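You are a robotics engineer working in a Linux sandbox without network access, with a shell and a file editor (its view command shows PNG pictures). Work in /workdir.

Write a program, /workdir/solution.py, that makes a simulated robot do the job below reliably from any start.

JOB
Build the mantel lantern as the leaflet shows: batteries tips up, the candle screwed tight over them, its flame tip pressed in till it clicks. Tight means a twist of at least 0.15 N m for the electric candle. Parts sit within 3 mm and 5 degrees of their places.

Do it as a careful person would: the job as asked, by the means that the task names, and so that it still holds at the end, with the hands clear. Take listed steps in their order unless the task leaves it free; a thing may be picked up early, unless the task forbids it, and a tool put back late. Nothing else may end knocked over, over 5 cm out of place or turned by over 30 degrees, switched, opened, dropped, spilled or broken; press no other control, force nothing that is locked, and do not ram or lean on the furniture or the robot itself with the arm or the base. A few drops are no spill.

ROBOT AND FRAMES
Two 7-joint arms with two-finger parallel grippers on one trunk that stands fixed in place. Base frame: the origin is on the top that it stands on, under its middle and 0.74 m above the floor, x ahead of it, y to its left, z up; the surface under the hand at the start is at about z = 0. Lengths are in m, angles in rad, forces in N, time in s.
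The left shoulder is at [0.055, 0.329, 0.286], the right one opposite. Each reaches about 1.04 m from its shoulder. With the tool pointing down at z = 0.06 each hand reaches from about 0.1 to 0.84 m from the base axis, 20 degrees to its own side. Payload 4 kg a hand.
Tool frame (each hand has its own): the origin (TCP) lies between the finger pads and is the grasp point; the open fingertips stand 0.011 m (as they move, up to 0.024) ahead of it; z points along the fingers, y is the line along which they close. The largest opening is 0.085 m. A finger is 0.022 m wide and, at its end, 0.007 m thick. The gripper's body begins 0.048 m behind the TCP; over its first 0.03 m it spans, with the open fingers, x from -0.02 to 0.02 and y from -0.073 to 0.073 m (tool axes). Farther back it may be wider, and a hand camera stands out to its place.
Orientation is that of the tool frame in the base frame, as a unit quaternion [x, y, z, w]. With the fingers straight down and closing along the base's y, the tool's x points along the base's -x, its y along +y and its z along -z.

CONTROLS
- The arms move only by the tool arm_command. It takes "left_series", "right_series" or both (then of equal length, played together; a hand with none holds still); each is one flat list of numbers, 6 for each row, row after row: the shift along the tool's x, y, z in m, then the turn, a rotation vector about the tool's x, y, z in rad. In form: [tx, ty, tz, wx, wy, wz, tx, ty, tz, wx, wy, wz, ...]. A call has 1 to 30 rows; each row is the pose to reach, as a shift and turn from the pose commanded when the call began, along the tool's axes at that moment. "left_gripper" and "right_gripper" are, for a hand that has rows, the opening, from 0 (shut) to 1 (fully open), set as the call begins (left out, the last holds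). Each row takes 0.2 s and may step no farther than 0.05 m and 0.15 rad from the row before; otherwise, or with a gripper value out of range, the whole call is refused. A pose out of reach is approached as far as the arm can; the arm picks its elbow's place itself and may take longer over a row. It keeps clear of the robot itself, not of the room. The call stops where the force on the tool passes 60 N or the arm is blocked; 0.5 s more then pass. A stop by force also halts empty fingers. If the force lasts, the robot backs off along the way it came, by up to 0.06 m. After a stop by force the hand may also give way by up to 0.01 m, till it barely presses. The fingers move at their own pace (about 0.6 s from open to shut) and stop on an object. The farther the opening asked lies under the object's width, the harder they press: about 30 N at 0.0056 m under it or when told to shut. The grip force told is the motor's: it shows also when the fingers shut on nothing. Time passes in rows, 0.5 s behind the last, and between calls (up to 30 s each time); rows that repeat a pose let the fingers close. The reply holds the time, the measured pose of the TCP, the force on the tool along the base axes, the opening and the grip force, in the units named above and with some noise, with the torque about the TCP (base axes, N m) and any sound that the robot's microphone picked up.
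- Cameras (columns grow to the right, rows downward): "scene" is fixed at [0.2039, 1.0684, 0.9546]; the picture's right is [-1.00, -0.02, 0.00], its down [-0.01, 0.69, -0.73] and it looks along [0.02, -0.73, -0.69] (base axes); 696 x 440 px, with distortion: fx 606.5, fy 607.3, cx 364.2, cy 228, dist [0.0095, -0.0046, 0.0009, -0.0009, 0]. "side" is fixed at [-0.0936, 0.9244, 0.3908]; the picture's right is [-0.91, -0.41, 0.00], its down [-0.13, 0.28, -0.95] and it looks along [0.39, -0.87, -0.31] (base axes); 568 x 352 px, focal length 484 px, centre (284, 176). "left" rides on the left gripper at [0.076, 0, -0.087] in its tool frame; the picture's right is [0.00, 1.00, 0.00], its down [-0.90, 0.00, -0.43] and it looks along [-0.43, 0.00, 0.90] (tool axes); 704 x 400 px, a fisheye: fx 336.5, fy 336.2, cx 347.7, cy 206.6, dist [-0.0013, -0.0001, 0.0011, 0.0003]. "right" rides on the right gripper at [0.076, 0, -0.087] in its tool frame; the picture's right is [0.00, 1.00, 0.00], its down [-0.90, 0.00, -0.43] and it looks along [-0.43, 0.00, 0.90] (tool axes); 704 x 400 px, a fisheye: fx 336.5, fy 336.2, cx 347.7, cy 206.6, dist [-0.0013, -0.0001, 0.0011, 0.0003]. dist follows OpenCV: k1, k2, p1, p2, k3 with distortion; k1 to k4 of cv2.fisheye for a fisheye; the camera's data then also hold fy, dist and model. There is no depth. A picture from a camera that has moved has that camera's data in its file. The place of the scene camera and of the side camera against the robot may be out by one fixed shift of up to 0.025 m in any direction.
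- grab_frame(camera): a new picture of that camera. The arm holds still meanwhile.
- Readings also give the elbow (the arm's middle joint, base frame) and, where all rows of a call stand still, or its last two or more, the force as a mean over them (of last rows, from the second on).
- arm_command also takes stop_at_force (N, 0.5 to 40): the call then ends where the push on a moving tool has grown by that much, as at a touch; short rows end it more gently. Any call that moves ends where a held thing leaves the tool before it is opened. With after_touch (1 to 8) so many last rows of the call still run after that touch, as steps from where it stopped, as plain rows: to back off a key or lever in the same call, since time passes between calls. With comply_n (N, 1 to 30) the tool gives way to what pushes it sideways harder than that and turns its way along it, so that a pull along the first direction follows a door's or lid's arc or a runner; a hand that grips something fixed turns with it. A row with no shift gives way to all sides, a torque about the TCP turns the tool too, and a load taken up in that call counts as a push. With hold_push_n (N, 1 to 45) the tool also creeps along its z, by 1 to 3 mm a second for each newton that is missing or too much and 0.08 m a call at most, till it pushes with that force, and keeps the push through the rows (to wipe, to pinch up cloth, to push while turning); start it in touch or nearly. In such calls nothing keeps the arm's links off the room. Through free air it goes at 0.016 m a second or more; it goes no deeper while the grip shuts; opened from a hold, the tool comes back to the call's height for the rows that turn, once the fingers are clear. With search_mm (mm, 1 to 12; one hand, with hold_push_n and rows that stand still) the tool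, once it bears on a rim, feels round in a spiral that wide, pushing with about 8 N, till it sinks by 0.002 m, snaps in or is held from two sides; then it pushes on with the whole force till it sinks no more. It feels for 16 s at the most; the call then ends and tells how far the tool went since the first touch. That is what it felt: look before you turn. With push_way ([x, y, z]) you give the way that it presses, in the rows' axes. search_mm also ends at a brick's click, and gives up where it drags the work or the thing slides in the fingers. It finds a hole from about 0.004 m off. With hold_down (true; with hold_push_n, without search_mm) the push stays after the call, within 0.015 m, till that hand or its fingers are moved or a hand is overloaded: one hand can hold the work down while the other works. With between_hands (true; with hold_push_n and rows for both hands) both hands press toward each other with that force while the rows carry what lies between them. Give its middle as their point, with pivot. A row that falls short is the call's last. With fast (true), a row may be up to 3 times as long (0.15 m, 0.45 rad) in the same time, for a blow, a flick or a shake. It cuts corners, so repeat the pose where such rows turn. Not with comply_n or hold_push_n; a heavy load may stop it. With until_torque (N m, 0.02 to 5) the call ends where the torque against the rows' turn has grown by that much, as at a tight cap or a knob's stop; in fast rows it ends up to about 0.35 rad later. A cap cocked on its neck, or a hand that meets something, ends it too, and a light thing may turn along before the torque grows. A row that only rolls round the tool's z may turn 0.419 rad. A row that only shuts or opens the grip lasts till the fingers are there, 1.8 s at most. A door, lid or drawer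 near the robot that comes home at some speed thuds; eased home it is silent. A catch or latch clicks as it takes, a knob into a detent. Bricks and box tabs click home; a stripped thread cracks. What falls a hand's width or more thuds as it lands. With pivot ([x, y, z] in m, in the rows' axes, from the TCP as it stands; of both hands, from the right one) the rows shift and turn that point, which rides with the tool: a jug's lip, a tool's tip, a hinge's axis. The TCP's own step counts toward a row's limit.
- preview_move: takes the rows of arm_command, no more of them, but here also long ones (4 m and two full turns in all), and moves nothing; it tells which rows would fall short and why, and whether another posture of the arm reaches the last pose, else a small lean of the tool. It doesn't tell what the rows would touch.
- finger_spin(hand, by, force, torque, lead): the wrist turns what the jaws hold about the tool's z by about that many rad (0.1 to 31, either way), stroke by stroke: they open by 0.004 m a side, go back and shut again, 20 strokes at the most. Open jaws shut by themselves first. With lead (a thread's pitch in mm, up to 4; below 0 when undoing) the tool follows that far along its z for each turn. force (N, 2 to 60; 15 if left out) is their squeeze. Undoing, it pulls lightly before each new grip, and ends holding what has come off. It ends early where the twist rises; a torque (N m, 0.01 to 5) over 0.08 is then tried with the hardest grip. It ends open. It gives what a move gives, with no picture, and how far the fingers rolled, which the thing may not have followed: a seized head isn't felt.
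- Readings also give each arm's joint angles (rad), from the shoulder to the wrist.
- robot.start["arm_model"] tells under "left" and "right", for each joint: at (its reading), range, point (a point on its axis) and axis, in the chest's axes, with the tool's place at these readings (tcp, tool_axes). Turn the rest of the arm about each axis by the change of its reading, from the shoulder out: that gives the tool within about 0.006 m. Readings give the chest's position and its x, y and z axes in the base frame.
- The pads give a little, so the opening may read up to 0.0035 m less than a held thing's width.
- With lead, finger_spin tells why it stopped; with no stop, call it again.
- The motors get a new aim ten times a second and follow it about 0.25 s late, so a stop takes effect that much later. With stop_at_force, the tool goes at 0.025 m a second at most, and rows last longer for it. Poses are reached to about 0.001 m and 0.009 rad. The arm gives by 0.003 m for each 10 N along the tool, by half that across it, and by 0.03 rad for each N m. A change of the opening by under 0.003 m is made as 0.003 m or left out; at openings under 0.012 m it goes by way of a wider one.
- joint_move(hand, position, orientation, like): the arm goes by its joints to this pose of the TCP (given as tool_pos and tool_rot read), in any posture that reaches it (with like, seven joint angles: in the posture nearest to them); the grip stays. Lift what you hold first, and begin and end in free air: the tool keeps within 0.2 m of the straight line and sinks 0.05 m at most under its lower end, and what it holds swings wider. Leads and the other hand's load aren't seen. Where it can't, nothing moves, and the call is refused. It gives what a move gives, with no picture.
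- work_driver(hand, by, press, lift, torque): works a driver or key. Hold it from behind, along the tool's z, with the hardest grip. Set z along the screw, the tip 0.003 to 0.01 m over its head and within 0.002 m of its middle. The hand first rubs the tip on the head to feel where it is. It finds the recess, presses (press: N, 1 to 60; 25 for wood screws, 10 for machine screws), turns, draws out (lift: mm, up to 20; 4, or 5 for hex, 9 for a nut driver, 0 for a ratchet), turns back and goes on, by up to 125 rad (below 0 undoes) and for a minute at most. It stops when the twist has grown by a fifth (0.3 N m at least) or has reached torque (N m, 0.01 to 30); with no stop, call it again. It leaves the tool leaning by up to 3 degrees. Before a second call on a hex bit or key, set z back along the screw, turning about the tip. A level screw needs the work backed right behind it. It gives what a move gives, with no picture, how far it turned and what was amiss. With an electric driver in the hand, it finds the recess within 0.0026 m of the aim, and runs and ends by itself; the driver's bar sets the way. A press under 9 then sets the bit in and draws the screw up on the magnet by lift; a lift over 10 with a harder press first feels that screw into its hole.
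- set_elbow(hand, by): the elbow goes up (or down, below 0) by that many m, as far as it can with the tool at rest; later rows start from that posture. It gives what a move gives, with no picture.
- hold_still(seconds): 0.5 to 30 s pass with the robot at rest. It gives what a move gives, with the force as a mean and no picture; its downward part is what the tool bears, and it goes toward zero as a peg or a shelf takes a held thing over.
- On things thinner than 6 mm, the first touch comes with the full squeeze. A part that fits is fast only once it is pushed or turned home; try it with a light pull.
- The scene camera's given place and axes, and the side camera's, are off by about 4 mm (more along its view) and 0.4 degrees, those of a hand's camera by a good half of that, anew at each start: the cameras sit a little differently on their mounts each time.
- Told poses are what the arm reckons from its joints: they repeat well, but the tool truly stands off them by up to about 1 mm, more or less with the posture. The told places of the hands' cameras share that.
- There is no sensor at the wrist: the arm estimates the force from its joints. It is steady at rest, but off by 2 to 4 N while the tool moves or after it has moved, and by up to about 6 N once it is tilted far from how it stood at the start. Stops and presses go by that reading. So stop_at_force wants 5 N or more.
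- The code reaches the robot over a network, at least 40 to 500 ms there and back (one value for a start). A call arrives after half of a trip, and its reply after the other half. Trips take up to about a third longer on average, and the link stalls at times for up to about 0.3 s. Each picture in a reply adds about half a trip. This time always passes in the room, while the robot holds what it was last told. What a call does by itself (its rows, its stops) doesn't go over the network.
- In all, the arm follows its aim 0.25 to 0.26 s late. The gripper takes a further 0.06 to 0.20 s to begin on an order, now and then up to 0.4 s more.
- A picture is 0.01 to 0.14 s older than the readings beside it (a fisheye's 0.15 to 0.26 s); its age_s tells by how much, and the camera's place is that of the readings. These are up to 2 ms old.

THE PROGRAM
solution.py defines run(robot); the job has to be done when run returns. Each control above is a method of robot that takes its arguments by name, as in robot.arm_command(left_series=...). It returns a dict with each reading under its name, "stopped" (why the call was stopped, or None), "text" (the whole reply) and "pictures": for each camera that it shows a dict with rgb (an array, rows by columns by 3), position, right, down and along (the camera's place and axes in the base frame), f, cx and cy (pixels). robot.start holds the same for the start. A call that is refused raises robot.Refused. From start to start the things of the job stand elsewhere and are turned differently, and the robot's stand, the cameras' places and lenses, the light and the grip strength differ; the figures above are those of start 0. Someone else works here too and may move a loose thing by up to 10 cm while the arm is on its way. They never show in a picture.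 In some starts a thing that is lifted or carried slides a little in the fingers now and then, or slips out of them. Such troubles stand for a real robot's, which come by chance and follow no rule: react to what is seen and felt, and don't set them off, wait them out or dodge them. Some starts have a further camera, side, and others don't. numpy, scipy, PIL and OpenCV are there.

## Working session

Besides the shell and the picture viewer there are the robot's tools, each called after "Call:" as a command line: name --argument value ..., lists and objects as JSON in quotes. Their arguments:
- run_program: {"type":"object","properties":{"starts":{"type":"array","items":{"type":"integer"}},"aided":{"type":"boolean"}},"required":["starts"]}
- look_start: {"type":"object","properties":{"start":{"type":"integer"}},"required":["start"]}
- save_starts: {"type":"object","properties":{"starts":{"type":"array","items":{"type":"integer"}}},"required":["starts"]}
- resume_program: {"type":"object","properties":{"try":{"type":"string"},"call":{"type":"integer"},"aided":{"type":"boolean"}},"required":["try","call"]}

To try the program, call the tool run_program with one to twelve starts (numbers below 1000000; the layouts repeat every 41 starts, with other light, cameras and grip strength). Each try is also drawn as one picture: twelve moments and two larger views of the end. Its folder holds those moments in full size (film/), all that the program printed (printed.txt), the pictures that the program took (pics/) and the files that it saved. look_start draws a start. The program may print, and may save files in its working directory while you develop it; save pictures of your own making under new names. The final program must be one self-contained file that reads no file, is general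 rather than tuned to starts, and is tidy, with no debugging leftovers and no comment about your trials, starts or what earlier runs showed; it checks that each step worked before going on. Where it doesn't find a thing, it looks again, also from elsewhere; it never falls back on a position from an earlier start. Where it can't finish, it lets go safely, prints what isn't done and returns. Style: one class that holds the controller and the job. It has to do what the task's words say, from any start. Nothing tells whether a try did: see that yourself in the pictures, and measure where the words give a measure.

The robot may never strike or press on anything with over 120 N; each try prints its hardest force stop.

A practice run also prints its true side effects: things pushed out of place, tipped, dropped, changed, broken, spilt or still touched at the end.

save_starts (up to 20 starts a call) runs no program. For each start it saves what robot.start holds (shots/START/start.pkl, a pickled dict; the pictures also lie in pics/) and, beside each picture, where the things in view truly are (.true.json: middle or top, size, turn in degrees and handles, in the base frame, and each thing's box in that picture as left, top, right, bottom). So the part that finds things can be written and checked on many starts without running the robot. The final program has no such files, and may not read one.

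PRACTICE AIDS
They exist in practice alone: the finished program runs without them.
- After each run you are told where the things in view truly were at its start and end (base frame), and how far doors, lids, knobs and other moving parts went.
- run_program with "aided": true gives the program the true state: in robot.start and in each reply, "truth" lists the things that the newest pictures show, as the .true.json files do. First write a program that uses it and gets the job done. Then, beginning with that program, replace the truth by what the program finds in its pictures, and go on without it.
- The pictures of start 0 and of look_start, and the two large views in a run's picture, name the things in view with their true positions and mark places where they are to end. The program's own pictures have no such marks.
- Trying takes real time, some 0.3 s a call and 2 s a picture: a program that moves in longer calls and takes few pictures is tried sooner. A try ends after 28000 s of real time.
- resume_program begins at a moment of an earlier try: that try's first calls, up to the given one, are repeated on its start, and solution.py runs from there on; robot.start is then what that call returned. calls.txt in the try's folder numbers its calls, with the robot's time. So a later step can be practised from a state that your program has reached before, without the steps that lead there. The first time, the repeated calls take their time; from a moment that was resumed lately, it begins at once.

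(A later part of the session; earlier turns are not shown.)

```bash
cd /workdir && cat src/20_pictures.py src/30_fitting.py
```

```text
    # ------------------------------------------------------------------ pictures

    def look(self, hand):
        """A new view through a hand's camera."""
        self.move(hand, rest=1)
        view = self.read_picture(hand, self.send("grab_frame", camera=hand)["pictures"][hand])
        if "leaflet" in self.room:
            self.cover_leaflet(view)
        self.notice_gone(view)
        self.dump(view)
        return view

    def read_picture(self, hand, picture):
        axes = Rotation.from_matrix(np.column_stack([picture["right"], picture["down"], picture["along"]])).as_matrix()
        rgb = picture["rgb"].astype(np.float32)
        view = {"hand": hand, "eye": np.array(picture["position"], float), "axes": axes, "tool": self.pose(hand),
                "focal": np.array([picture["f"], picture["fy"]]), "centre": np.array([picture["cx"], picture["cy"]]),
                "bend": np.r_[picture["dist"][::-1], 1], "image": cv2.GaussianBlur(rgb, (0, 0), 0.7)}
        if hand not in self.rays:
            flat = (np.dstack(np.indices(rgb.shape[:2])[::-1]) - view["centre"]) / view["focal"]
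            angle = bent = np.linalg.norm(flat, axis=2, keepdims=True)
            for _ in range(5):
                angle = bent / np.polyval(view["bend"], angle ** 2)
            self.rays[hand] = np.dstack([unit(flat) * np.sin(angle), np.cos(angle)]).astype(np.float32)
        logs = np.log(cv2.GaussianBlur(rgb, (0, 0), 0.8) + 4)
        tones = np.dstack([logs.mean(2), logs[..., 0] - logs[..., 1], logs[..., 2] - logs[..., 1]])
        view["clear"] = view["plain"] = self.clear_of_robot(view)
        wood = view["clear"] & (tones[..., 1] > 0.1) & (tones[..., 2] < -0.22) & (tones[..., 0] > 3.9)
        if wood.mean() > 0.08 or hand not in self.wood:
            self.wood[hand] = np.median(tones[wood], axis=0) if wood.any() else np.array([4.8, 0.23, -0.34])
        view["light"] = tones[..., 0] - self.wood[hand][0]
        view["colours"] = self.colours(*(tones - self.wood[hand]).transpose(2, 0, 1))
        return view

    @staticmethod
    def colours(light, red, blue):
        """How well each pixel fits each colour, from its log ratios to the wood."""
        brown = ramp(np.abs(blue), 0.16, 0.1) * ramp(red, -0.12, -0.07)
        bleached = ramp(blue, 0.1, 0.16) * ramp(red, -0.06, -0.12) * ramp(blue, 0.48, 0.38)
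        layers = {FREE: brown * ramp(light, -1.1, -0.8), WOOD: brown * ramp(light, -0.4, -0.2),
                  DARK: brown * ramp(light, -0.12, -0.35), HOLE: ramp(light, -0.5, -1.0),
                  PALE: bleached * ramp(blue, 0.12, 0.22) * ramp(light, -0.5, -0.25),
                  CREAM: bleached * ramp(blue, 0.3, 0.23) * ramp(light, -0.1, 0.25),
                  BLUE: ramp(blue, 0.25, 0.45) * ramp(light, 0, -0.3),
                  ORANGE: ramp(blue, -0.15, -0.35) * ramp(red, 0.03, 0.09),
                  BRASS: ramp(blue, -0.13, -0.28) * ramp(red, 0.12, 0.06),
                  DULL: ramp(blue, 0.06, 0.14) * ramp(red, -0.04, -0.1) * ramp(light, -0.9, -0.6)}
        return np.dstack([layers[k] for k in sorted(layers)]).astype(np.float16)

    def camera(self, view, mount=None):
        mount = self.mount[view["hand"]] if mount is None else mount
        return view["eye"] + view["axes"] @ mount[:3], view["axes"] @ turned(mount[3:])

    def project(self, view, points, mount=None):
        eye, axes = self.camera(view, mount)
        local = (points - eye) @ axes
        out = np.hypot(local[..., :1], local[..., 1:2]) + 1e-12
        angle = np.arctan2(out, local[..., 2:])
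        return view["centre"] + view["focal"] * local[..., :2] * (angle * np.polyval(view["bend"], angle ** 2) / out)

    def pixels(self, view, points, mask="clear"):
        """Row and column of each point in a view, and whether the view shows that pixel."""
        spots = np.rint(self.project(view, points)).astype(int)
        inside = np.clip(spots, 3, np.array(view["clear"].shape[::-1]) - 4)
        index = inside[..., 1], inside[..., 0]
        return index, (spots == inside).all(-1) & view[mask][index]

    def covered(self, view, centres, radii):
        """The pixels that these balls cover."""
        eye, axes = self.camera(view)
        local = (centres - eye) @ axes
        distance = np.linalg.norm(local, axis=1)
        cover = np.zeros(view["image"].shape[:2], bool)
        for way, far, radius in zip(unit(local).astype(np.float32), distance, radii):
            if far > 1.05 * radius and way[2] > -0.2:
                cover |= self.rays[view["hand"]] @ way > math.sqrt(1 - (radius / far) ** 2)
        return cover

    def clear_of_robot(self, view):
        """The pixels within the lens's circle that show no part of the robot."""
        hand, other = view["hand"], other_than(view["hand"])
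        place, axes = view["tool"]
        opening = self.opening(hand)
        tip, half = self.finger_reach(opening), opening / 2
        centres, radii = (list(a) for a in self.body_balls(other, self.joints(other)[None], self.opening(other)))
        centres = list(centres[0])
        for base, axis, radius, low, high in self.robot_cylinders():
            line = base + np.arange(low + 0.01, high, 0.5 * radius + 0.007)[:, None] * axis
            centres, radii = centres + list(line), radii + [radius] * len(line)
        hidden = self.covered(view, np.array(centres), radii).astype(np.uint8)
        pad = 0.012, [(half - 0.001, tip + 0.001), (half + 0.009, tip + 0.001), (half + 0.016, tip - 0.04), (half, tip - 0.04)]
        links = 0.014, [(half - 0.001, tip - 0.039), (half + 0.028, tip - 0.042), (0.068, -0.066), (0, -0.066), (0, -0.048)]
        for (width, corners), sign in itertools.product((pad, links), (-1, 1)):
            points = np.array([(x, sign * y, z) for x in (-width, width) for y, z in corners])
            points = (points + np.linspace(0, 1, 4)[:, None, None] * (np.roll(points, 1, 0) - points)).reshape(-1, 3)
            outline = self.project(view, place + points @ axes.T)
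            cv2.fillConvexPoly(hidden, cv2.convexHull(np.rint(outline).astype(np.int32)), 1)
        return (hidden == 0) & (self.rays[hand][..., 2] > 0.5)

    def cover_leaflet(self, view):
        """Takes the leaflet's drawings out of the pixels whose colours count."""
        eye, axes = self.camera(view)
        normals, offsets = self.room["leaflet"]
        slope = self.rays[view["hand"]] @ (normals @ axes).T.astype(np.float32)
        with np.errstate(divide="ignore", invalid="ignore"):
            far = (offsets - normals @ eye).astype(np.float32) / slope
        view["plain"] = view["clear"] & (np.where(slope < 0, far, 0).max(2) > np.where(slope > 0, far, 9).min(2))

    # ------------------------------------------------------------------ finding things

    def evidence(self, views, points, unseen=0.12):
        """The colours that the views agree on at these points; a point in no view has a little of each."""
        total, weight = np.zeros(points.shape[:-1] + (DULL + 1,), np.float32), np.zeros(points.shape[:-1])
        free = np.zeros(points.shape[:-1])
        for view in views:
            index, shown = self.pixels(view, points, "plain")
            colours = view["colours"][index].astype(np.float32)
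            share = shown / ((points - view["eye"]) ** 2).sum(-1)
            total += colours * share[..., None]
            weight += share
            free = np.maximum(free, colours[..., FREE] * shown)
        mean = total / (weight[..., None] + 1e-9)
        mean[..., FREE] = free
        mean[weight == 0] = unseen
        return mean

    def match(self, views, pattern, angles, centre, span, step):
        """Scores a pattern of coloured points over a grid on the table; gives places, best scores and best angles."""
        rim = int(max(np.hypot(*points[:, :2].T).max() for _, points in pattern) / step) + 2
        size = 2 * int(span / step) + 1
        line = (np.arange(size + 2 * rim) - rim - size // 2) * step
        grid = np.dstack(np.meshgrid(centre[0] + line, centre[1] + line, indexing="ij"))
        layers = {}
        for height in {round(z, 3) for _, points in pattern for z in points[:, 2]}:
            colours = self.evidence(views, np.dstack([grid, np.full(grid.shape[:2], height)]))
            layers.update({(height, colour): colours[..., colour].copy() for colour, _ in pattern})
        best, best_angle = np.zeros((size, size)), np.zeros((size, size))
        for angle in angles:
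            score = 1.0
            for colour, points in pattern:
                cells = np.rint(points @ turned(angle * UP)[:2].T / step).astype(int) + rim
                score = score * (0.01 + sum(layers[round(z, 3), colour][i:i + size, j:j + size]
                                            for (i, j), z in zip(cells, points[:, 2])) / len(points))
            best_angle[score > best] = angle
            best = np.maximum(best, score)
        return grid[rim:-rim, rim:-rim], best ** (1 / len(pattern)), best_angle

    @staticmethod
    def pattern_of(kind, base, axis):
        """A part's coloured points; of a part that lies, only two of each ring, on its upper side."""
        first, second = across(axis)
        angles = np.arange(8) * math.pi / 4 if abs(axis[2]) > 0.7 else np.array([-0.7, 0.7 - math.pi])
        ring = np.outer(np.cos(angles), first) + np.outer(np.sin(angles), second)
        return [(colour, np.vstack([base + height * axis + radius * ring[:len(ring) if radius else 1]
                                    for radius, height in rings])) for colour, rings in LOOKS[kind]]

    def likeness(self, views, name, pose):
        """From 0 to 1, how well the views' colours agree with a part at this pose."""
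        shares = [0.01 + self.evidence(views, points, 0.5)[:, colour].mean()
                  for colour, points in self.pattern_of(kind_of(name), *pose)]
        return np.prod(shares) ** (1 / len(shares))

    def candidates(self, views, kind, centre, span, step):
        """The likeliest poses of a kind of part on the table, as (score, base, axis), the best first."""
        length, radius, found = LENGTH[kind], SECTION[kind][0][:, 0].max(), []
        upright, lying = (np.zeros(3), UP), (np.array([-length / 2, 0, radius]), level(0.0))
        rests = {"battery": [(1, *upright), (0.85, *lying), (0.8, length * UP, -UP)], "candle": [(1, *lying), (0.8, *upright)],
                 "flame": [(1, *lying)], "chimney": [(1, *upright), (0.8, *lying)]}.get(kind, [(1, *upright)])
        for odds, base, axis in rests:
            angles = [0.0] if axis[2] else np.radians(np.arange(0, 360, 10))
            places, scores, angles = self.match(views, self.pattern_of(kind, base, axis), angles, centre, span, step)
            scores = odds * cv2.GaussianBlur(scores, (0, 0), 0.7) * self.on_table(places, 0.8 * radius)
            for _ in range(3):
                top = np.unravel_index(scores.argmax(), scores.shape)
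                turn = turned(angles[top] * UP)
                found.append((scores[top], np.r_[places[top], 0] + turn @ base, turn @ axis))
                scores[np.linalg.norm(places - places[top], axis=2) < 0.4 * length] = 0
        return sorted(found, key=lambda item: -item[0])

    def on_table(self, places, margin):
        points = np.dstack([places, np.full(places.shape[:2], 0.03)])
        return np.all([(points @ normals.T - offsets).max(-1) > margin - 0.012
                       for name, (normals, offsets) in self.room.items() if name != "block"], axis=0)

    def box(self, place, angle, faces):
        """A convex solid from its faces (normal, offset) in its own frame."""
        normals = np.array([normal for normal, _ in faces], float) @ turned(angle * UP).T
        return normals, np.array([offset for _, offset in faces]) + normals[:, :2] @ place

    def best_match(self, views, pattern, centre, span, step):
        """A pattern's place and angle, first roughly and then finely."""
        angles = np.radians(np.arange(0, 360, 6))
        for _ in range(2):
            places, scores, best = self.match(views, pattern, angles, centre, span, step)
            top = np.unravel_index(scores.argmax(), scores.shape)
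            centre, angles, span, step = places[top], best[top] + np.radians(np.arange(-6, 6.1, 1.5)), 2 * step, step / 2
        return scores[top], centre, best[top]

    def find_leaflet(self, views):
        """Enters the leaflet as an obstacle and gives the way from its face to its back."""
        def face(xs, zs, ahead):
            return np.array([(x, -0.0965 + 0.51 * z - ahead, z) for x in xs for z in zs])

        width, heights = np.linspace(-0.195, 0.195, 7), (0.015, 0.07, 0.14, 0.22)
        pattern = [(PALE, face(width, heights[:1], 0)), (PALE, face(width, heights[1:], 0)), (FREE, face(width, [0], 0.012)),
                   (FREE, face(width, [0], 0.14))]
        for end in (-1, 1):
            pattern += [(FREE, face([end * 0.225], heights[:3], 0)), (PALE, face([end * 0.2], heights[:3], 0))]
        score, place, angle = self.best_match(views, pattern, (0.45, 0), 0.5, 0.01)
        if score < 0.4:
            return None
        self.room["leaflet"] = self.box(place, angle, [((1, 0, 0), 0.218), ((-1, 0, 0), 0.218), ((0, 0, 1), 0.272),
                                                       ((0, 1, 0), 0.1), ((0, -0.891, 0.454), 0.093), ((0, 0, -1), 0)])
        return level(angle + math.pi / 2)

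    def find_boards(self, views, back):
        """Enters the boards round the table as obstacles; behind the leaflet stands the room's wall."""
        line = np.arange(-1.5, 1.5, 0.01)
        grid = np.dstack(np.meshgrid(line, line, indexing="ij"))
        free, board = (self.evidence(views, np.dstack([grid, np.full(grid.shape[:2], z)]))[..., colour]
                       for z, colour in ((0, FREE), (0.06, DULL)))
        free, board = (ramp(layer, 0.3, 0.8) for layer in (free, board))
        lengths = []
        for degrees in range(360):
            spin = cv2.getRotationMatrix2D((150, 150), -degrees, 1)
            near, far = (cv2.warpAffine(layer, spin, layer.shape) for layer in (free, board))
            edge = (near[154:-4] + near[155:-3]) / 2 * (1 - near[157:-1]) * (far[157:-1] + far[158:]) / 2
            lengths.append(0.01 * edge.sum(1))
        lengths = np.array(lengths)
        first = lengths.max(1).reshape(4, 90).sum(0).argmax()
        for degrees in range(first, 360, 90):
            way, offset = level(math.radians(degrees)), 0.06 + 0.01 * lengths[degrees].argmax()
            if back is not None and way @ back > 0.7 and lengths[degrees].max() > 0.1:
                self.room["wall"] = self.convex([-way], [-offset - 0.02])
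            if lengths[degrees].max() > 0.15:
                self.room[f"board {degrees // 90}"] = self.convex([-way, UP], [-offset, 0.17])

    def find_block(self, views, centre, span):
        """Enters the parts block, known by its three holes, as an obstacle."""
        holes = [np.array([[x, 0, 0.018]]) for x in (-0.045, 0, 0.05)]
        ring = 0.016 * level(np.arange(6) * math.pi / 3)
        pattern = [(HOLE, hole) for hole in holes[:2]] + [(DARK, holes[2])] + [(WOOD, hole + ring) for hole in holes]
        score, place, angle = self.best_match(views, pattern, centre, span, 0.004)
        self.note("block", score, place, angle)
        if score > 0.4:
            self.enter_block(place, angle)

    def enter_block(self, place, angle):
        self.block = np.r_[place, 0], angle
        self.room["block"] = self.box(place, angle, [((1, 0, 0), 0.076), ((-1, 0, 0), 0.076), ((0, 1, 0), 0.026),
                                                     ((0, -1, 0), 0.026), ((0, 0, 1), 0.019)])

    # ------------------------------------------------------------------ fitting parts to edges

    def things(self):
        """Every part's pose, the held ones too."""
        poses = dict(self.parts)
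        for hand, load in self.held.items():
            if load:
                place, axes = self.pose(hand)
                poses[load[0]] = place + axes @ load[1], axes @ load[2]
        return poses

    def contour(self, view, name, base, axis):
        """Points and tangents of the edges that a part shows in a view."""
        corners, edges = SECTION[kind_of(name)]
        eye, spokes = self.camera(view)[0], np.array(across(axis))
        ring = level(np.arange(40) * math.pi / 20)[:, :2] @ spokes
        points = [base + radius * ring + height * axis for radius, height in corners[list(edges)]]
        tangents = [np.cross(axis, ring)] * len(edges)
        out, over = spokes @ (eye - base), axis @ (eye - base)
        for (r0, z0), (r1, z1) in zip(corners, corners[1:]):
            grazing = (r0 + (over - z0) * (r1 - r0) / (z1 - z0)) / np.linalg.norm(out) if z1 - z0 > 0.002 else 1
            for sign in (-1, 1) if abs(grazing) < 0.98 else ():
                spoke = level(math.atan2(out[1], out[0]) + sign * math.acos(grazing))[:2] @ spokes
                ends = base + r0 * spoke + z0 * axis, base + r1 * spoke + z1 * axis
                points.append(np.linspace(*ends, 5 + int(350 * (z1 - z0)))[1:-1])
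                tangents.append(np.tile(unit(ends[1] - ends[0]), (len(points[-1]), 1)))
        points, tangents = np.vstack(points), np.vstack(tangents)
        shown = self.unhidden(view, name, base, axis, points)
        return points[shown], tangents[shown]

    def unhidden(self, view, name, base, axis, points):
        """Which of a part's points neither it, another part nor the robot hides."""
        steps = np.r_[np.geomspace(0.001, 0.02, 14), np.arange(0.024, 0.16, 0.004)]
        rays = points[:, None] + unit(self.camera(view)[0] - points)[:, None] * steps[:, None]
        height = (rays - base) @ axis
        radius = np.linalg.norm(rays - base - height[..., None] * axis, axis=2) + 0.0002
        corners, inside = SECTION[kind_of(name)][0], np.zeros(height.shape, bool)
        for (r0, z0), (r1, z1) in zip(corners, np.roll(corners, -1, 0)):
            if z0 != z1:
                inside ^= ((z0 > height) != (z1 > height)) & (radius < r0 + (height - z0) * (r1 - r0) / (z1 - z0))
        for other, pose in self.things().items():
            if other != name and (kind_of(other) != "foot" or name != "chimney"):
                for solid in SOLID[kind_of(other)]:
                    inside[:, 5:] |= self.cylinder_distance(rays[:, 5:], *pose, *solid) < 0.0005
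        return ~inside.any(1) & self.pixels(view, points)[1]

    def normals(self, view, points, tangents, mount=None):
        """Where edge points lie in a picture, and the ways square to the edge there."""
        spots = self.project(view, points, mount)
        return spots, unit(self.project(view, points + 1e-4 * tangents, mount) - spots)[..., ::-1] * [1, -1]

    @staticmethod
    def sample(image, spots):
        return cv2.remap(image, spots.astype(np.float32), None, cv2.INTER_CUBIC, borderMode=cv2.BORDER_REPLICATE)

    def strength(self, view, points, tangents, width=1.0):
        """From 0 to 1, how strong an edge the picture has at each of these points (rows of them)."""
        spots, normals = self.normals(view, points, tangents)
        ahead, behind = (np.sqrt(255 * np.abs(self.sample(view["image"], spots + k * normals))) for k in (width, -width))
        step = np.linalg.norm(ahead - behind, axis=-1)
        return step / (step + 14 * width ** 0.5)

    def nearest_edges(self, view, spots, normals, reach):
        """How far along each normal the strongest edge within reach lies, and its weight."""
        steps = np.arange(-reach - 1, reach + 1.01, 0.5)
        line = spots[:, None] + normals[:, None] * steps[:, None]
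        colours = sum(self.sample(view["image"], line + k * (normals[:, ::-1] * [1, -1])[:, None]) for k in (-1, 0, 1)) / 3
        colours *= 8 / np.sqrt(np.abs(colours).mean((1, 2), keepdims=True) + 4)
        slope = np.linalg.norm(colours[:, 2:] - colours[:, :-2], axis=-1)
        top = slope[:, 1:-1].argmax(1) + 1
        before, peak, after = (slope[np.arange(len(slope)), top + k] for k in (-1, 0, 1))
        weight = ramp(peak, 2, 25) * (peak >= np.maximum(before, after))
        return steps[top + 1] + 0.25 * (before - after) / np.minimum(before - 2 * peak + after, -1e-6) * (weight > 0), weight

    @staticmethod
    def displaced(name, pose, twist):
        """A part's pose after a shift and a turn about its middle."""
        half = LENGTH[kind_of(name)] / 2
        axis = turned(twist[3:]) @ pose[1]
        return pose[0] + half * (pose[1] - axis) + twist[:3], axis

    def scan(self, name, pose, views, modes, tries=700):
        """The amounts of the modes (rows of shift and turn) that lay a part's contour best on edges, roughly."""
        best, middle = np.zeros(len(modes)), middle_of(name, pose)
        for spread, width in ((1.0, 2.5), (0.5, 2.0), (0.2, 1.5)):
            amounts = best + spread * self.random.normal(size=(tries, len(modes))) * self.random.random((tries, 1)) ** 0.3 * 1.4
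            amounts[0] = best
            twists, now = amounts @ modes, best @ modes
            turns = (Rotation.from_rotvec(twists[:, 3:]) * Rotation.from_rotvec(-now[3:])).as_matrix().transpose(0, 2, 1)
            strengths = [np.zeros((tries, 1))]
            for view in views:
                points, tangents = self.contour(view, name, *self.displaced(name, pose, now))
                if len(points):
                    moved = (points - middle - now[:3]) @ turns + (middle + twists[:, :3])[:, None]
                    strengths.append(self.strength(view, moved, tangents @ turns, width) * self.pixels(view, moved)[1])
            best = amounts[(np.hstack(strengths).mean(1) - 0.004 * (amounts ** 2).sum(1)).argmax()]
        return best

    def fit(self, items, views, scan=(), calibrate=False):
        """Fits parts (name, pose, modes) to the views' edges, and if asked their camera's mount too.

        Each view may be off by a shift of its own.  Gives each part's pose and the strength of its edges."""
        hand, ends = views[0]["hand"], np.cumsum([0] + [len(modes) for _, _, modes in items] + [6] + [3] * len(views))
        shares = [slice(*pair) for pair in zip(ends, ends[1:])]
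        of_parts, of_mount, of_views = shares[:len(items)], shares[len(items)], shares[len(items) + 1:]
        mount, mount_spread = self.mount[hand].copy(), calibrate * np.array([0.003] * 3 + [0.005] * 3)
        view_spread = [0.0001 if calibrate else 0.001 if view["hand"] in self.calibrated else 0.003 for view in views]
        view_spread = np.array(view_spread) * (len(views) > 1)
        amounts = np.zeros(ends[-1])
        for (name, pose, modes), own in zip(items, of_parts):
            if name in scan:
                amounts[own] = self.scan(name, pose, views, modes)
        for reach in (6, 4, 3, 2, 1.5, 1.5, 1)[0 if calibrate else 2:]:
            rows, misses, weights = [np.zeros((0, len(amounts)))], [[]], [[]]
            strengths = [[np.zeros(1)] for _ in items]
            for (i, (name, pose, modes)), (k, view) in itertools.product(enumerate(items), enumerate(views)):
                base, axis = self.displaced(name, pose, amounts[of_parts[i]] @ modes)
                points, tangents = self.contour(view, name, base + view_spread[k] * amounts[of_views[k]], axis)
                if len(points) < 8:
                    continue
                spots, normals = self.normals(view, points, tangents)
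                gain = 1e4 * np.stack([((self.project(view, points + 1e-4 * way) - spots) * normals).sum(1)
                                       for way in np.eye(3)], 1)
                eye, axes = self.camera(view)
                row = np.zeros((len(points), len(amounts)))
                row[:, of_parts[i]] = np.hstack([gain, np.cross(points - middle_of(name, (base, axis)), gain)]) @ modes.T
                row[:, of_mount] = -np.hstack([gain @ axes, np.cross(points - eye, gain) @ axes]) * mount_spread
                row[:, of_views[k]] = gain * view_spread[k]
                miss, weight = self.nearest_edges(view, spots, normals, reach)
                rows, misses, weights = rows + [row], misses + [miss], weights + [weight]
                strengths[i].append(self.strength(view, points[None], tangents[None])[0])
            rows, misses, weights = np.vstack(rows), np.concatenate(misses), np.concatenate(weights)
            change = np.zeros(len(amounts))
            for _ in range(6):
                weighted = rows.T * (2 * weights / (1 + ((misses - rows @ change) / max(0.4, reach / 3)) ** 2))
                change = np.linalg.solve(weighted @ rows + np.eye(len(amounts)), weighted @ misses - amounts)
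            amounts += change
            self.mount[hand] = mount + mount_spread * amounts[of_mount]
        return [(self.displaced(name, pose, amounts[own] @ modes), np.concatenate(strength).mean())
                for (name, pose, modes), own, strength in zip(items, of_parts, strengths)]

    def resting(self, name, pose, shift):
        """What to fit for a part that stands or lies: it keeps about the height that the table or the lantern gives it."""
        kind, (base, axis) = kind_of(name), pose
        lying = abs(axis[2]) < 0.7
        height = SECTION[kind][0][:, 0].max() if lying else LENGTH[kind] * (axis[2] < 0)
        modes = np.diag([shift, shift, 0.0004 if kind == "foot" else 0.0001, 0, 0, 0.15])[[0, 1, 2, 5][:3 + lying]]
        return name, (pose if base[2] > height + 0.01 else (np.r_[base[:2], height], axis)), modes

    def best_views(self, views, name, pose):
        """Of each hand, the two nearest views that show most of a part."""
        points = pose[0] + np.linspace(0, LENGTH[kind_of(name)], 5)[:, None] * pose[1]
        rated = sorted((np.linalg.norm(view["eye"] - points[2]) + 2 * (1 - self.pixels(view, points)[1].mean()), k)
                       for k, view in enumerate(views))
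        ranked = [views[k] for rating, k in rated if rating < 1.7]
        return [view for k, view in enumerate(ranked) if sum(nearer["hand"] == view["hand"] for nearer in ranked[:k]) < 2]

    def candle_reversed(self, views, base, axis):
        """Whether the views show the candle's open end where its top, with the dark socket, is thought to be."""
        ring, vote = level(np.arange(12) * math.pi / 6)[:, :2] @ np.array(across(axis)), 0.0
        for view, (end, sign) in itertools.product(views, ((base, -1), (base + LENGTH["candle"] * axis, 1))):
            way = self.camera(view)[0] - end
            facing = sign * unit(way) @ axis
            if facing > 0.2 and self.pixels(view, end + 0.012 * ring)[1].all():
                socket, face, rim = (self.sample(view["light"], self.project(view, end + radius * ring)[None])[0]
                                     for radius in (0.0025, 0.0115, 0.0207))
                closed = np.percentile(face, 20) - socket.min() + np.median(face) - np.median(rim) + 0.1
                vote += sign * np.clip(closed, -0.5, 0.5) * facing / (way @ way)
        return vote < 0

    def refit(self, name, pose, views, shift, may_turn=True):
        """A resting part's pose fitted near an assumed one, and how sure that is; None if it is not there."""
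        chosen = self.best_views(views, name, pose)
        if not chosen:
            return None
        pose, strength = self.fit([self.resting(name, pose, shift)], chosen, [name])[0]
        likeness = max(self.likeness(shown, name, pose) for shown in (views, chosen[:1]))
        self.note("refit", name, pose, strength, likeness)
        if may_turn and name not in self.seated and (self.candle_reversed(views, *pose) if name == "candle" else likeness < 0.5 and pose[1][2] < 0.7):
            other = self.refit(name, end_for_end(name, pose), views, 0.003, False)
            if name == "candle" or other and other[1] > 1.1 * strength * likeness:
                return other
        built_in = pose[0][2] > 0.015 and pose[1][2] > 0.7         # other parts then spoil its colours
        there = strength > 0.35 and likeness > 0.5 or strength > 0.5 and (likeness > 0.15 or built_in)
        return (pose, strength * likeness) if there else None

    def locate(self, name, views, centre, span, step):
        """The pose of a part within a square of the table, or None."""
        kind, results = kind_of(name), []
        half = LENGTH[kind] / 2
        others = [middle_of(other, pose) for other, pose in self.parts.items()
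                  if other != name and other not in self.missing and (kind != "foot" or other not in self.seated)]
        found = [(score, base, axis) for score, base, axis in self.candidates(views, kind, centre, span, step)
                 if all(np.linalg.norm((base + half * axis - middle)[:2]) > 0.013 for middle in others)]
        for score, base, axis in found[:4]:
            nearest = self.best_views(views, name, (base, axis))[:1]
            if score > max(0.4, 0.8 * found[0][0]) and nearest:
                if step > 0.002 and not axis[2] and kind in ("flame", "battery"):
                    finer = self.candidates(nearest, kind, base + half * axis, 0.012, 0.0015)
                    _, base, axis = next(item for item in finer if not item[2][2])
                fitted = self.refit(name, (base, axis), views, max(step, 0.003))
                if fitted:
                    results.append((score * fitted[1], fitted[0]))
        return max(results, key=lambda item: item[0])[1] if results else None
```

```bash
cd /workdir && cat src/40_planning.py src/70_job.py
```

```text
    # ------------------------------------------------------------------ planning

    def routes(self, hand, places, axes, opening, load=None, ignore=(), loaded=1):
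        """Rates rows of tool poses that are to be passed in straight moves; gives costs and postures.

        The load counts at the first few poses only, since it is meant to touch things at the later ones."""
        number, first = self.postures_for(hand, places[:, 0], axes[:, 0], 4)
        chain, cost = [first], 0.03 * np.abs(first - self.joints(hand)).sum(1)
        least, strain = np.ones(len(first)), np.zeros(len(first))
        for k in range(places.shape[1]):
            if not len(number):
                break
            good = np.ones(len(number), bool)
            if k:
                postures, good = self.inverse(hand, places[number, k], axes[number, k], chain[-1], 10, False)
                good &= np.abs(postures - chain[-1])[:, :6].max(1) < 1.0
                chain.append(postures)
            least = np.minimum(least, self.clearance(hand, chain[-1], opening, load if k < loaded else None, ignore, True))
            strain = np.maximum(strain, self.strain(hand, chain[-1]))
            good &= least > 0.0015
            number, cost, least, strain = number[good], cost[good], least[good], strain[good]
            chain = [postures[good] for postures in chain]
        costs, postures = np.full(len(places), np.inf), np.zeros((len(places), places.shape[1], 7))
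        cost = cost + strain + 3 * ramp(least, 0.02, 0) ** 3 + 0.3 * ramp(least, 0.05, 0)
        for k in np.argsort(-cost):
            costs[number[k]], postures[number[k]] = cost[k], [link[k] for link in chain]
        return costs, postures

    def grips_of(self, name, axis, endwise=False):
        """The grips to try on a resting part, each with a cost: its base and axis in the tool frame."""
        (width, height, past, best), lying = GRIP[kind_of(name)], abs(axis[2]) < 0.7
        if lying:
            leans = (35, 45, 55, 65, 75, 85, 105, 120, 135) if width > 0.03 else (74, 80, 86, 94, 103, 110)
        else:
            leans = (-15, 0, 15, 30, 45, 60, 75)[:6 if name == "roof" else 7] if axis[2] > 0 else (105, 112)
        for lean in np.radians(leans):
            depth = min(past, (width / 2 - 0.0012 - 0.011 * abs(math.cos(lean))) / math.sin(lean)) if lying else past
            own_axis = np.array([math.sin(lean), 0, -math.cos(lean)])
            yield 1.5 * abs(lean - best), (name, (self.finger_reach(width) - depth) * UP - height * own_axis, own_axis)
        length = LENGTH[kind_of(name)]
        for sign, aside in itertools.product((-1, 1), (-0.005, 0, 0.005)) if endwise and lying and width < 0.03 else ():
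            own_base = np.array([aside, -sign * length / 2, self.finger_reach(length) - past])
            yield 2 + 100 * abs(aside), (name, own_base, np.array([0.0, sign, 0]))

    @staticmethod
    def tool_poses(load, base, axis, side):
        """Tool places and axes that put a held part at a pose, with the hand to the given side of it."""
        def frame(along, aside):
            aside = unit(aside - (aside * along).sum(-1, keepdims=True) * along)
            return np.stack(np.broadcast_arrays(aside, np.cross(along, aside), along), -1)

        _, own_base, own_axis = load
        own_side = UP if abs(own_axis[1]) > 0.7 else np.cross(own_axis, [0, 1.0, 0])
        axes = frame(axis, side) @ frame(own_axis, own_side).T
        return base - axes @ own_base, axes

    @staticmethod
    def sides_of(name, axis):
        """The ways round a resting part from which it can be taken."""
        if abs(axis[2]) > 0.7:
            return level(np.radians(np.arange(0, 360, 12)))
        rolls = np.radians([0, -9, 9, -18, 18, -26, 26] if GRIP[kind_of(name)][0] > 0.03 else [0])
        return np.outer(np.sin(rolls), across(axis)[0]) - np.outer(np.cos(rolls), UP)

    def on_lantern(self, place):
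        return np.ndim(place) == 1 and np.linalg.norm((place - self.parts["foot"][0])[:2]) < 0.03

    def lift_from(self, name, base, axes):
        """The first move with a part that has been taken: off the lantern it has to go straight up."""
        if self.on_lantern(base):
            return (SEAT[kind_of(name)][0] - base[2]) * UP
        return 0.02 * (UP - axes[..., 2])

    def pick_options(self, hand, load, base, axis, sides):
        """Ways to take a resting part, or to put it down, with this grip: costs and postures."""
        place, axes = self.tool_poses(load, base, axis, sides)
        places = np.stack([place - 0.06 * axes[:, :, 2], place - 0.03 * axes[:, :, 2], place,
                           place + self.lift_from(load[0], base, axes)], 1)
        return self.routes(hand, places, np.repeat(axes[:, None], 4, 1), width_of(load) + PLAY, ignore=[load[0]])

    def seat_of(self, name):
        """Where a part's lower end belongs."""
        place = self.parts[BELOW[kind_of(name)]][0] * [1, 1, 0] + SEAT[kind_of(name)][2] * UP
        if kind_of(name) == "battery":
            place += BORE_OFFSET * level(self.bore_angle + math.pi * (name == "battery 2"))
        return place

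    def seat_options(self, hand, load, short=0.0):
        """Ways to bring a held part to its seat, or that much short of it: costs, postures and sides."""
        name = load[0]
        over, _, seat = SEAT[kind_of(name)]
        sides = level(np.radians(np.arange(0, 360, 8)))
        place, axes = self.tool_poses(load, self.seat_of(name) + short * UP, UP, sides)
        hover = place + (over - seat - short) * UP
        places = np.stack([hover + 0.02 * UP, hover, place, place + 0.05 * unit(UP - 2 * axes[:, :, 2])], 1)
        opening = GRIP[kind_of(name)][0] + 0.005
        costs, postures = self.routes(hand, places, np.repeat(axes[:, None], 4, 1), opening, load, [name])
        return costs, postures, sides

    def best_seating(self, hand, load):
        """The best way to seat a held part: cost, postures, side, and how far short of the seat it is let go."""
        for short in {"battery": (0.0, 0.006, 0.02), "flame": (0.004, 0.006)}.get(kind_of(load[0]), (0.0,)):
            costs, postures, sides = self.seat_options(hand, load, short)
            if np.isfinite(costs).any():
                break
        best = costs.argmin()
        return costs[best] + 100 * short, postures[best], sides[best], short

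    def plan_pick(self, name, rate_goal, endwise=False):
        """The best way to take a part for a goal: the hand, the grip, the side and the postures; or None."""
        (base, axis), plans = self.parts[name], []
        sides = self.sides_of(name, axis)
        for hand, (cost, load) in itertools.product(HANDS, self.grips_of(name, axis, endwise)):
            costs, postures = self.pick_options(hand, load, base, axis, sides)
            costs += (abs(axis[2]) < 0.7) * 4 * (1 + sides[:, 2]) + self.random.random(len(costs)) * self.restless
            best = costs.argmin()
            if np.isfinite(costs[best]):
                plans.append((cost + costs[best] + rate_goal(hand, load)[0], hand, load, sides[best], postures[best]))
        plan = min(plans, key=lambda item: item[0], default=[np.inf])
        self.note("plan", name, plan[0], *([plan[1], plan[2][2], plan[3]] if len(plan) > 1 else []))
        return plan[1:] if np.isfinite(plan[0]) else None

    def free_spots(self, name, lying):
        """Poses on the bare table for a part, rated by how well it can be seated from there: costs, bases, axes, sides."""
        places = np.array([(x, y, 0.01) for x in np.arange(0.15, 0.66, 0.04) for y in np.arange(-0.4, 0.41, 0.04)])
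        room = self.gaps(places, 0, [name])
        costs = 3 * ramp(room, 0.13, 0.05) + np.linalg.norm(places - self.parts["foot"][0], axis=1)
        chosen = np.argsort(costs)[:40].repeat(8)
        ways, places = np.tile(level(np.arange(8) * math.pi / 4), (40, 1)), places[chosen] * [1, 1, 0]
        if lying:
            kind = kind_of(name)
            bases, axes, sides = places + SECTION[kind][0][:, 0].max() * UP - LENGTH[kind] / 2 * ways, ways, 0 * ways - UP
        else:
            bases, axes, sides = places, 0 * ways + UP, ways
        onward = np.full(len(chosen), 10.0)
        for hand in HANDS if lying else ():
            seatings = [(cost + self.best_seating(hand, load)[0], load) for cost, load in self.grips_of(name, axes[0])]
            cost, load = min(seatings, key=lambda item: item[0])
            onward = np.minimum(onward, cost + self.pick_options(hand, load, bases, axes, sides)[0])
        best = np.argsort(costs[chosen] + onward)[:120]
        return (costs[chosen] + onward)[best], bases[best], axes[best], sides[best]

    def best_spot(self, hand, load, spots):
        """The best way to put a held part down on one of the spots: cost, postures, base, axis and side."""
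        costs, postures = self.pick_options(hand, load, *spots[1:])
        best = (costs + spots[0]).argmin()
        return (costs + spots[0])[best], postures[best], *(values[best] for values in spots[1:])

    def gap_between(self, hand, postures, others):
        """How far each of the other arm's postures keeps from this arm on its way through its own."""
        centres, radii = self.body_balls(hand, self.sampled([self.joints(hand), *postures], 0.3), FULL_OPEN)
        own, sizes = self.body_balls(other_than(hand), others, self.opening(other_than(hand)))
        return np.min([self.ball_gaps(own, sizes, row, radii).min(1) for row in centres], axis=0)

    def make_room(self, hand, postures):
        """Parks the other arm clear of these postures of this one, unless it already is."""
        other = other_than(hand)
        now = self.joints(other)
        parks = np.array([now] + [[turn, lift, 0, bend, 0, min(math.pi - lift - bend, 1.7), np.clip(now[6], -2, 2)]
                                  for turn in np.arange(-1.5, 1.6, 0.25) for lift in (-0.4, -0.1, 0.2) for bend in (1.3, 1.6, 1.9)])
        height = self.forward(self.arms[other], parks)[0][:, 2]
        cost = (4 * ramp(self.gap_between(hand, postures, parks), 0.13, -0.1) + ramp(height, 0.3, 0.1)
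                + 0.08 * np.abs(parks - now).sum(1))
        cost[1:] += 0.15 + np.where(self.clearance(other, parks[1:], self.opening(other)) > 0.025, 0, np.inf)
        for k in np.argsort(cost)[:8]:
            if k == 0 or self.travel(other, parks[k]):
                break

    def watch_poses(self, focus):
        """Tool places and axes from which a hand's camera has a point in the upper middle or at a side of its picture."""
        angle, rise, far = (a.ravel() for a in np.meshgrid(np.radians(np.arange(0, 360, 15)), (0.4, 0.62, 0.85), (0.23, 0.3, 0.4)))
        toward = -np.cos(rise)[:, None] * level(angle) - np.sin(rise)[:, None] * UP
        down = unit(toward * toward[:, 2:] - UP)
        axes = []
        for ray in unit([(-0.25, 0, 1), (-0.2, 0.75, 1), (-0.2, -0.75, 1)]):
            own = unit(UP - ray * ray[2]) * (1 if ray[1] else -1)
            axes.append(np.stack([toward, down, np.cross(toward, down)], -1) @ np.array([ray, own, np.cross(ray, own)]))
        axes = np.concatenate(axes)
        return np.tile(focus - far[:, None] * toward, (3, 1)) - axes @ CAMERA_AT, axes

    def hindrance(self, places, axes, targets, hand, posture):
        """How badly a camera at each tool pose sees the points: cut off, hidden, or in front of the leaflet."""
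        eyes = places + axes @ CAMERA_AT
        rays = targets - eyes[:, None]
        local = unit(rays) @ axes @ CAMERA_AXES
        right, down = (unit(local[..., :2]) * np.arccos(local[..., 2:])).transpose(2, 0, 1)
        cut = (down < -0.52) | (np.hypot(right, down) > 0.97) | (down > 0.05 + 0.5 * ramp(np.abs(right), 0.15, 0.9))
        before, behind = (eyes[:, None, None] + rays[:, :, None] * np.linspace(*span, 12)[:, None] for span in ((0, 0.85), (1, 2.5)))
        centres, radii = self.body_balls(hand, posture[None], self.opening(hand))
        free = np.minimum(self.gaps(before, 0, ["foot", *self.seated]), self.ball_gaps(before, 0, centres[0], radii)).min(2)
        normals, offsets = self.room.get("leaflet", (UP[None], -1))
        return (cut + ramp(free, 0.02, -0.005) + 0.15 * ((behind @ normals.T - offsets).max(-1) < 0).any(2)).mean(1)

    def post_watcher(self, hand, postures, height):
        """Places the other hand so that it sees the lantern, up to a height, from the side of this hand's work."""
        other, foot = other_than(hand), self.parts["foot"][0] * [1, 1, 0]
        if self.opening(other) > 0.03:
            self.move(other, opening=0)
        places, axes = self.watch_poses(foot + 0.5 * height * UP)
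        costs, posts = self.routes(other, places[:, None], axes[:, None], 0)
        places, axes, costs, posts = (a[np.isfinite(costs)] for a in (places, axes, costs, posts[:, 0]))
        way, gap = places + axes @ CAMERA_AT - foot, self.gap_between(hand, postures, posts)
        closing = self.forward(self.arms[hand], postures[1:2])[1][0, :, 1]
        hindrance = self.hindrance(places, axes, foot + np.linspace(0, height, 5)[:, None] * UP, hand, postures[1])
        costs += (8 * hindrance + 2.5 * (1 - (unit(way * [1, 1, 0]) @ closing) ** 2) + 4 * np.linalg.norm(way, axis=1)
                  + unit(way)[:, 2] + 4 * ramp(gap, 0.12, 0) ** 2 + 20 * (gap < 0.04) + self.random.random(len(costs)) * self.restless)
        for k in np.argsort(costs)[:10]:
            if self.travel(other, posts[k]):
                return self.note("watcher", other, way[k], costs[k], gap[k], unit(way[k] * [1, 1, 0]) @ closing, hindrance[k])
        raise Setback(f"the {other} hand cannot get a view of the lantern")

    def go_along(self, hand, postures, watched=0.0):
        """Takes the arm to the first of a route's postures; the other one makes room, or watches up to a height."""
        if watched:
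            self.post_watcher(hand, postures, watched)
        else:
            self.make_room(hand, postures)
        if not self.travel(hand, postures[0]):
            raise Setback(f"there is no clear path for the {hand} arm")

    def go_to_best(self, hand, places, axes, extra=0.0, ignore=(), watched=0.0):
        """Takes the empty hand to the start of the best of these routes; gives that route's places and axes."""
        costs, postures = self.routes(hand, places, axes, self.opening(hand), ignore=ignore)
        costs = costs + extra + self.random.random(len(costs)) * self.restless
        if not np.isfinite(costs).any():
            raise Setback(f"the {hand} hand cannot get where it is needed")
        self.go_along(hand, postures[costs.argmin()], watched)
        return places[costs.argmin()], axes[costs.argmin()]

    def go_with_either(self, places, axes, opening, extra=0.0, ignore=(), watched=0.0):
        """The same with the hand that suits better, opened so far; gives that hand too."""
        hand = min(HANDS, key=lambda hand: (self.routes(hand, places, axes, opening, ignore=ignore)[0] + extra).min()
                   + self.random.random() * self.restless)
        self.move(hand, opening=opening)
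        return hand, *self.go_to_best(hand, places, axes, extra, ignore, watched)

    # ------------------------------------------------------------------ the job

    def take(self, name):
        """Gets a part into a hand in a grip that can seat it, if need be by way of a better spot; gives the hand."""
        plan = self.plan_pick(name, self.best_seating)
        if not plan and self.block and not self.block_shifted:
            block = self.room.pop("block")
            hindered = self.plan_pick(name, self.best_seating)
            self.room["block"] = block
            if hindered:
                self.shift_block(name)
                plan = self.plan_pick(name, self.best_seating)
        if not plan:
            spots = self.free_spots(name, name not in ("chimney", "roof"))
            detour = self.plan_pick(name, lambda hand, load: self.best_spot(hand, load, spots), endwise=True)
            if detour:
                self.pick(*detour)
                self.put_down(detour[0], spots)
                plan = self.plan_pick(name, self.best_seating)
        if not plan:
            raise Setback(f"the {name} cannot be taken")
        self.pick(*plan)
        return plan[0]

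    def install(self, name):
        """One step of the leaflet."""
        holder = next((hand for hand in HANDS if self.held[hand]), None)
        for lost in ("foot", name):
            if lost in self.missing:
                self.search(lost)
        if kind_of(name) == "battery" and not self.bores_known:
            self.calibrate(other_than(holder))
        if name not in self.seated and not holder and self.on_lantern(self.parts[name][0]):
            self.recheck(name)
        if name not in self.seated:
            self.seat(holder or self.take(name))
        if name == "candle":
            self.tighten()
        if name == "flame":
            self.press_flame()

    def prepare(self, hand):
        if "foot" in self.missing:
            self.search("foot")
        self.calibrate(hand)

    def order_batteries(self):
        """A battery that lies needs a level hand, for which there is more room while the holder is empty."""
        first, second = STEPS[:2]
        if first not in self.missing and second not in self.missing and abs(self.parts[second][1][2]) < 0.7:
            self.parts[first], self.parts[second] = self.parts[second], self.parts[first]

    def withdraw(self):
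        """Backs each hand away from whatever it is close to."""
        for hand in HANDS:
            if self.clearance(hand, self.joints(hand)[None], self.opening(hand), self.held[hand])[0] < 0.008:
                place, axes = self.pose(hand)
                self.move(hand, place + 0.04 * (UP if self.held[hand] else unit(UP - 2 * axes[:, 2])), step=0.015)

    def persist(self, step, *arguments, tries=8):
        """Tries a step till it works, a little differently after each setback."""
        for tried in range(tries):
            self.restless = 0.2 * tried
            try:
                if tried:
                    self.withdraw()
                return step(*arguments)
            except Setback as setback:
                print("Setback:", setback)
                self.note("Setback:", setback)
                reason = setback
        raise reason

    def clear_hands(self):
        """Puts down whatever is still held, and lifts the hand that is next to the lantern."""
        for hand in HANDS:
            if self.held[hand]:
                self.put_down(hand)
            place = self.pose(hand)[0]
            if "foot" in self.parts and np.linalg.norm((place - self.parts["foot"][0])[:2]) < 0.08:
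                self.move(hand, place + 0.06 * UP)

    def build(self):
        left = list(STEPS)
        try:
            self.persist(self.survey)
            for hand in HANDS:
                self.persist(self.prepare, hand)
            self.order_batteries()
            while left:
                self.persist(self.install, left[0])
                left.pop(0)
            print("The lantern is built.")
        except Setback as setback:
            print(f"Not done: {', '.join(left)} ({setback}).")
        try:
            self.persist(self.clear_hands, tries=3)
        except Setback as setback:
            print(f"The hands are not clear ({setback}).")


def run(robot):
    LanternBuilder(robot).build()
```

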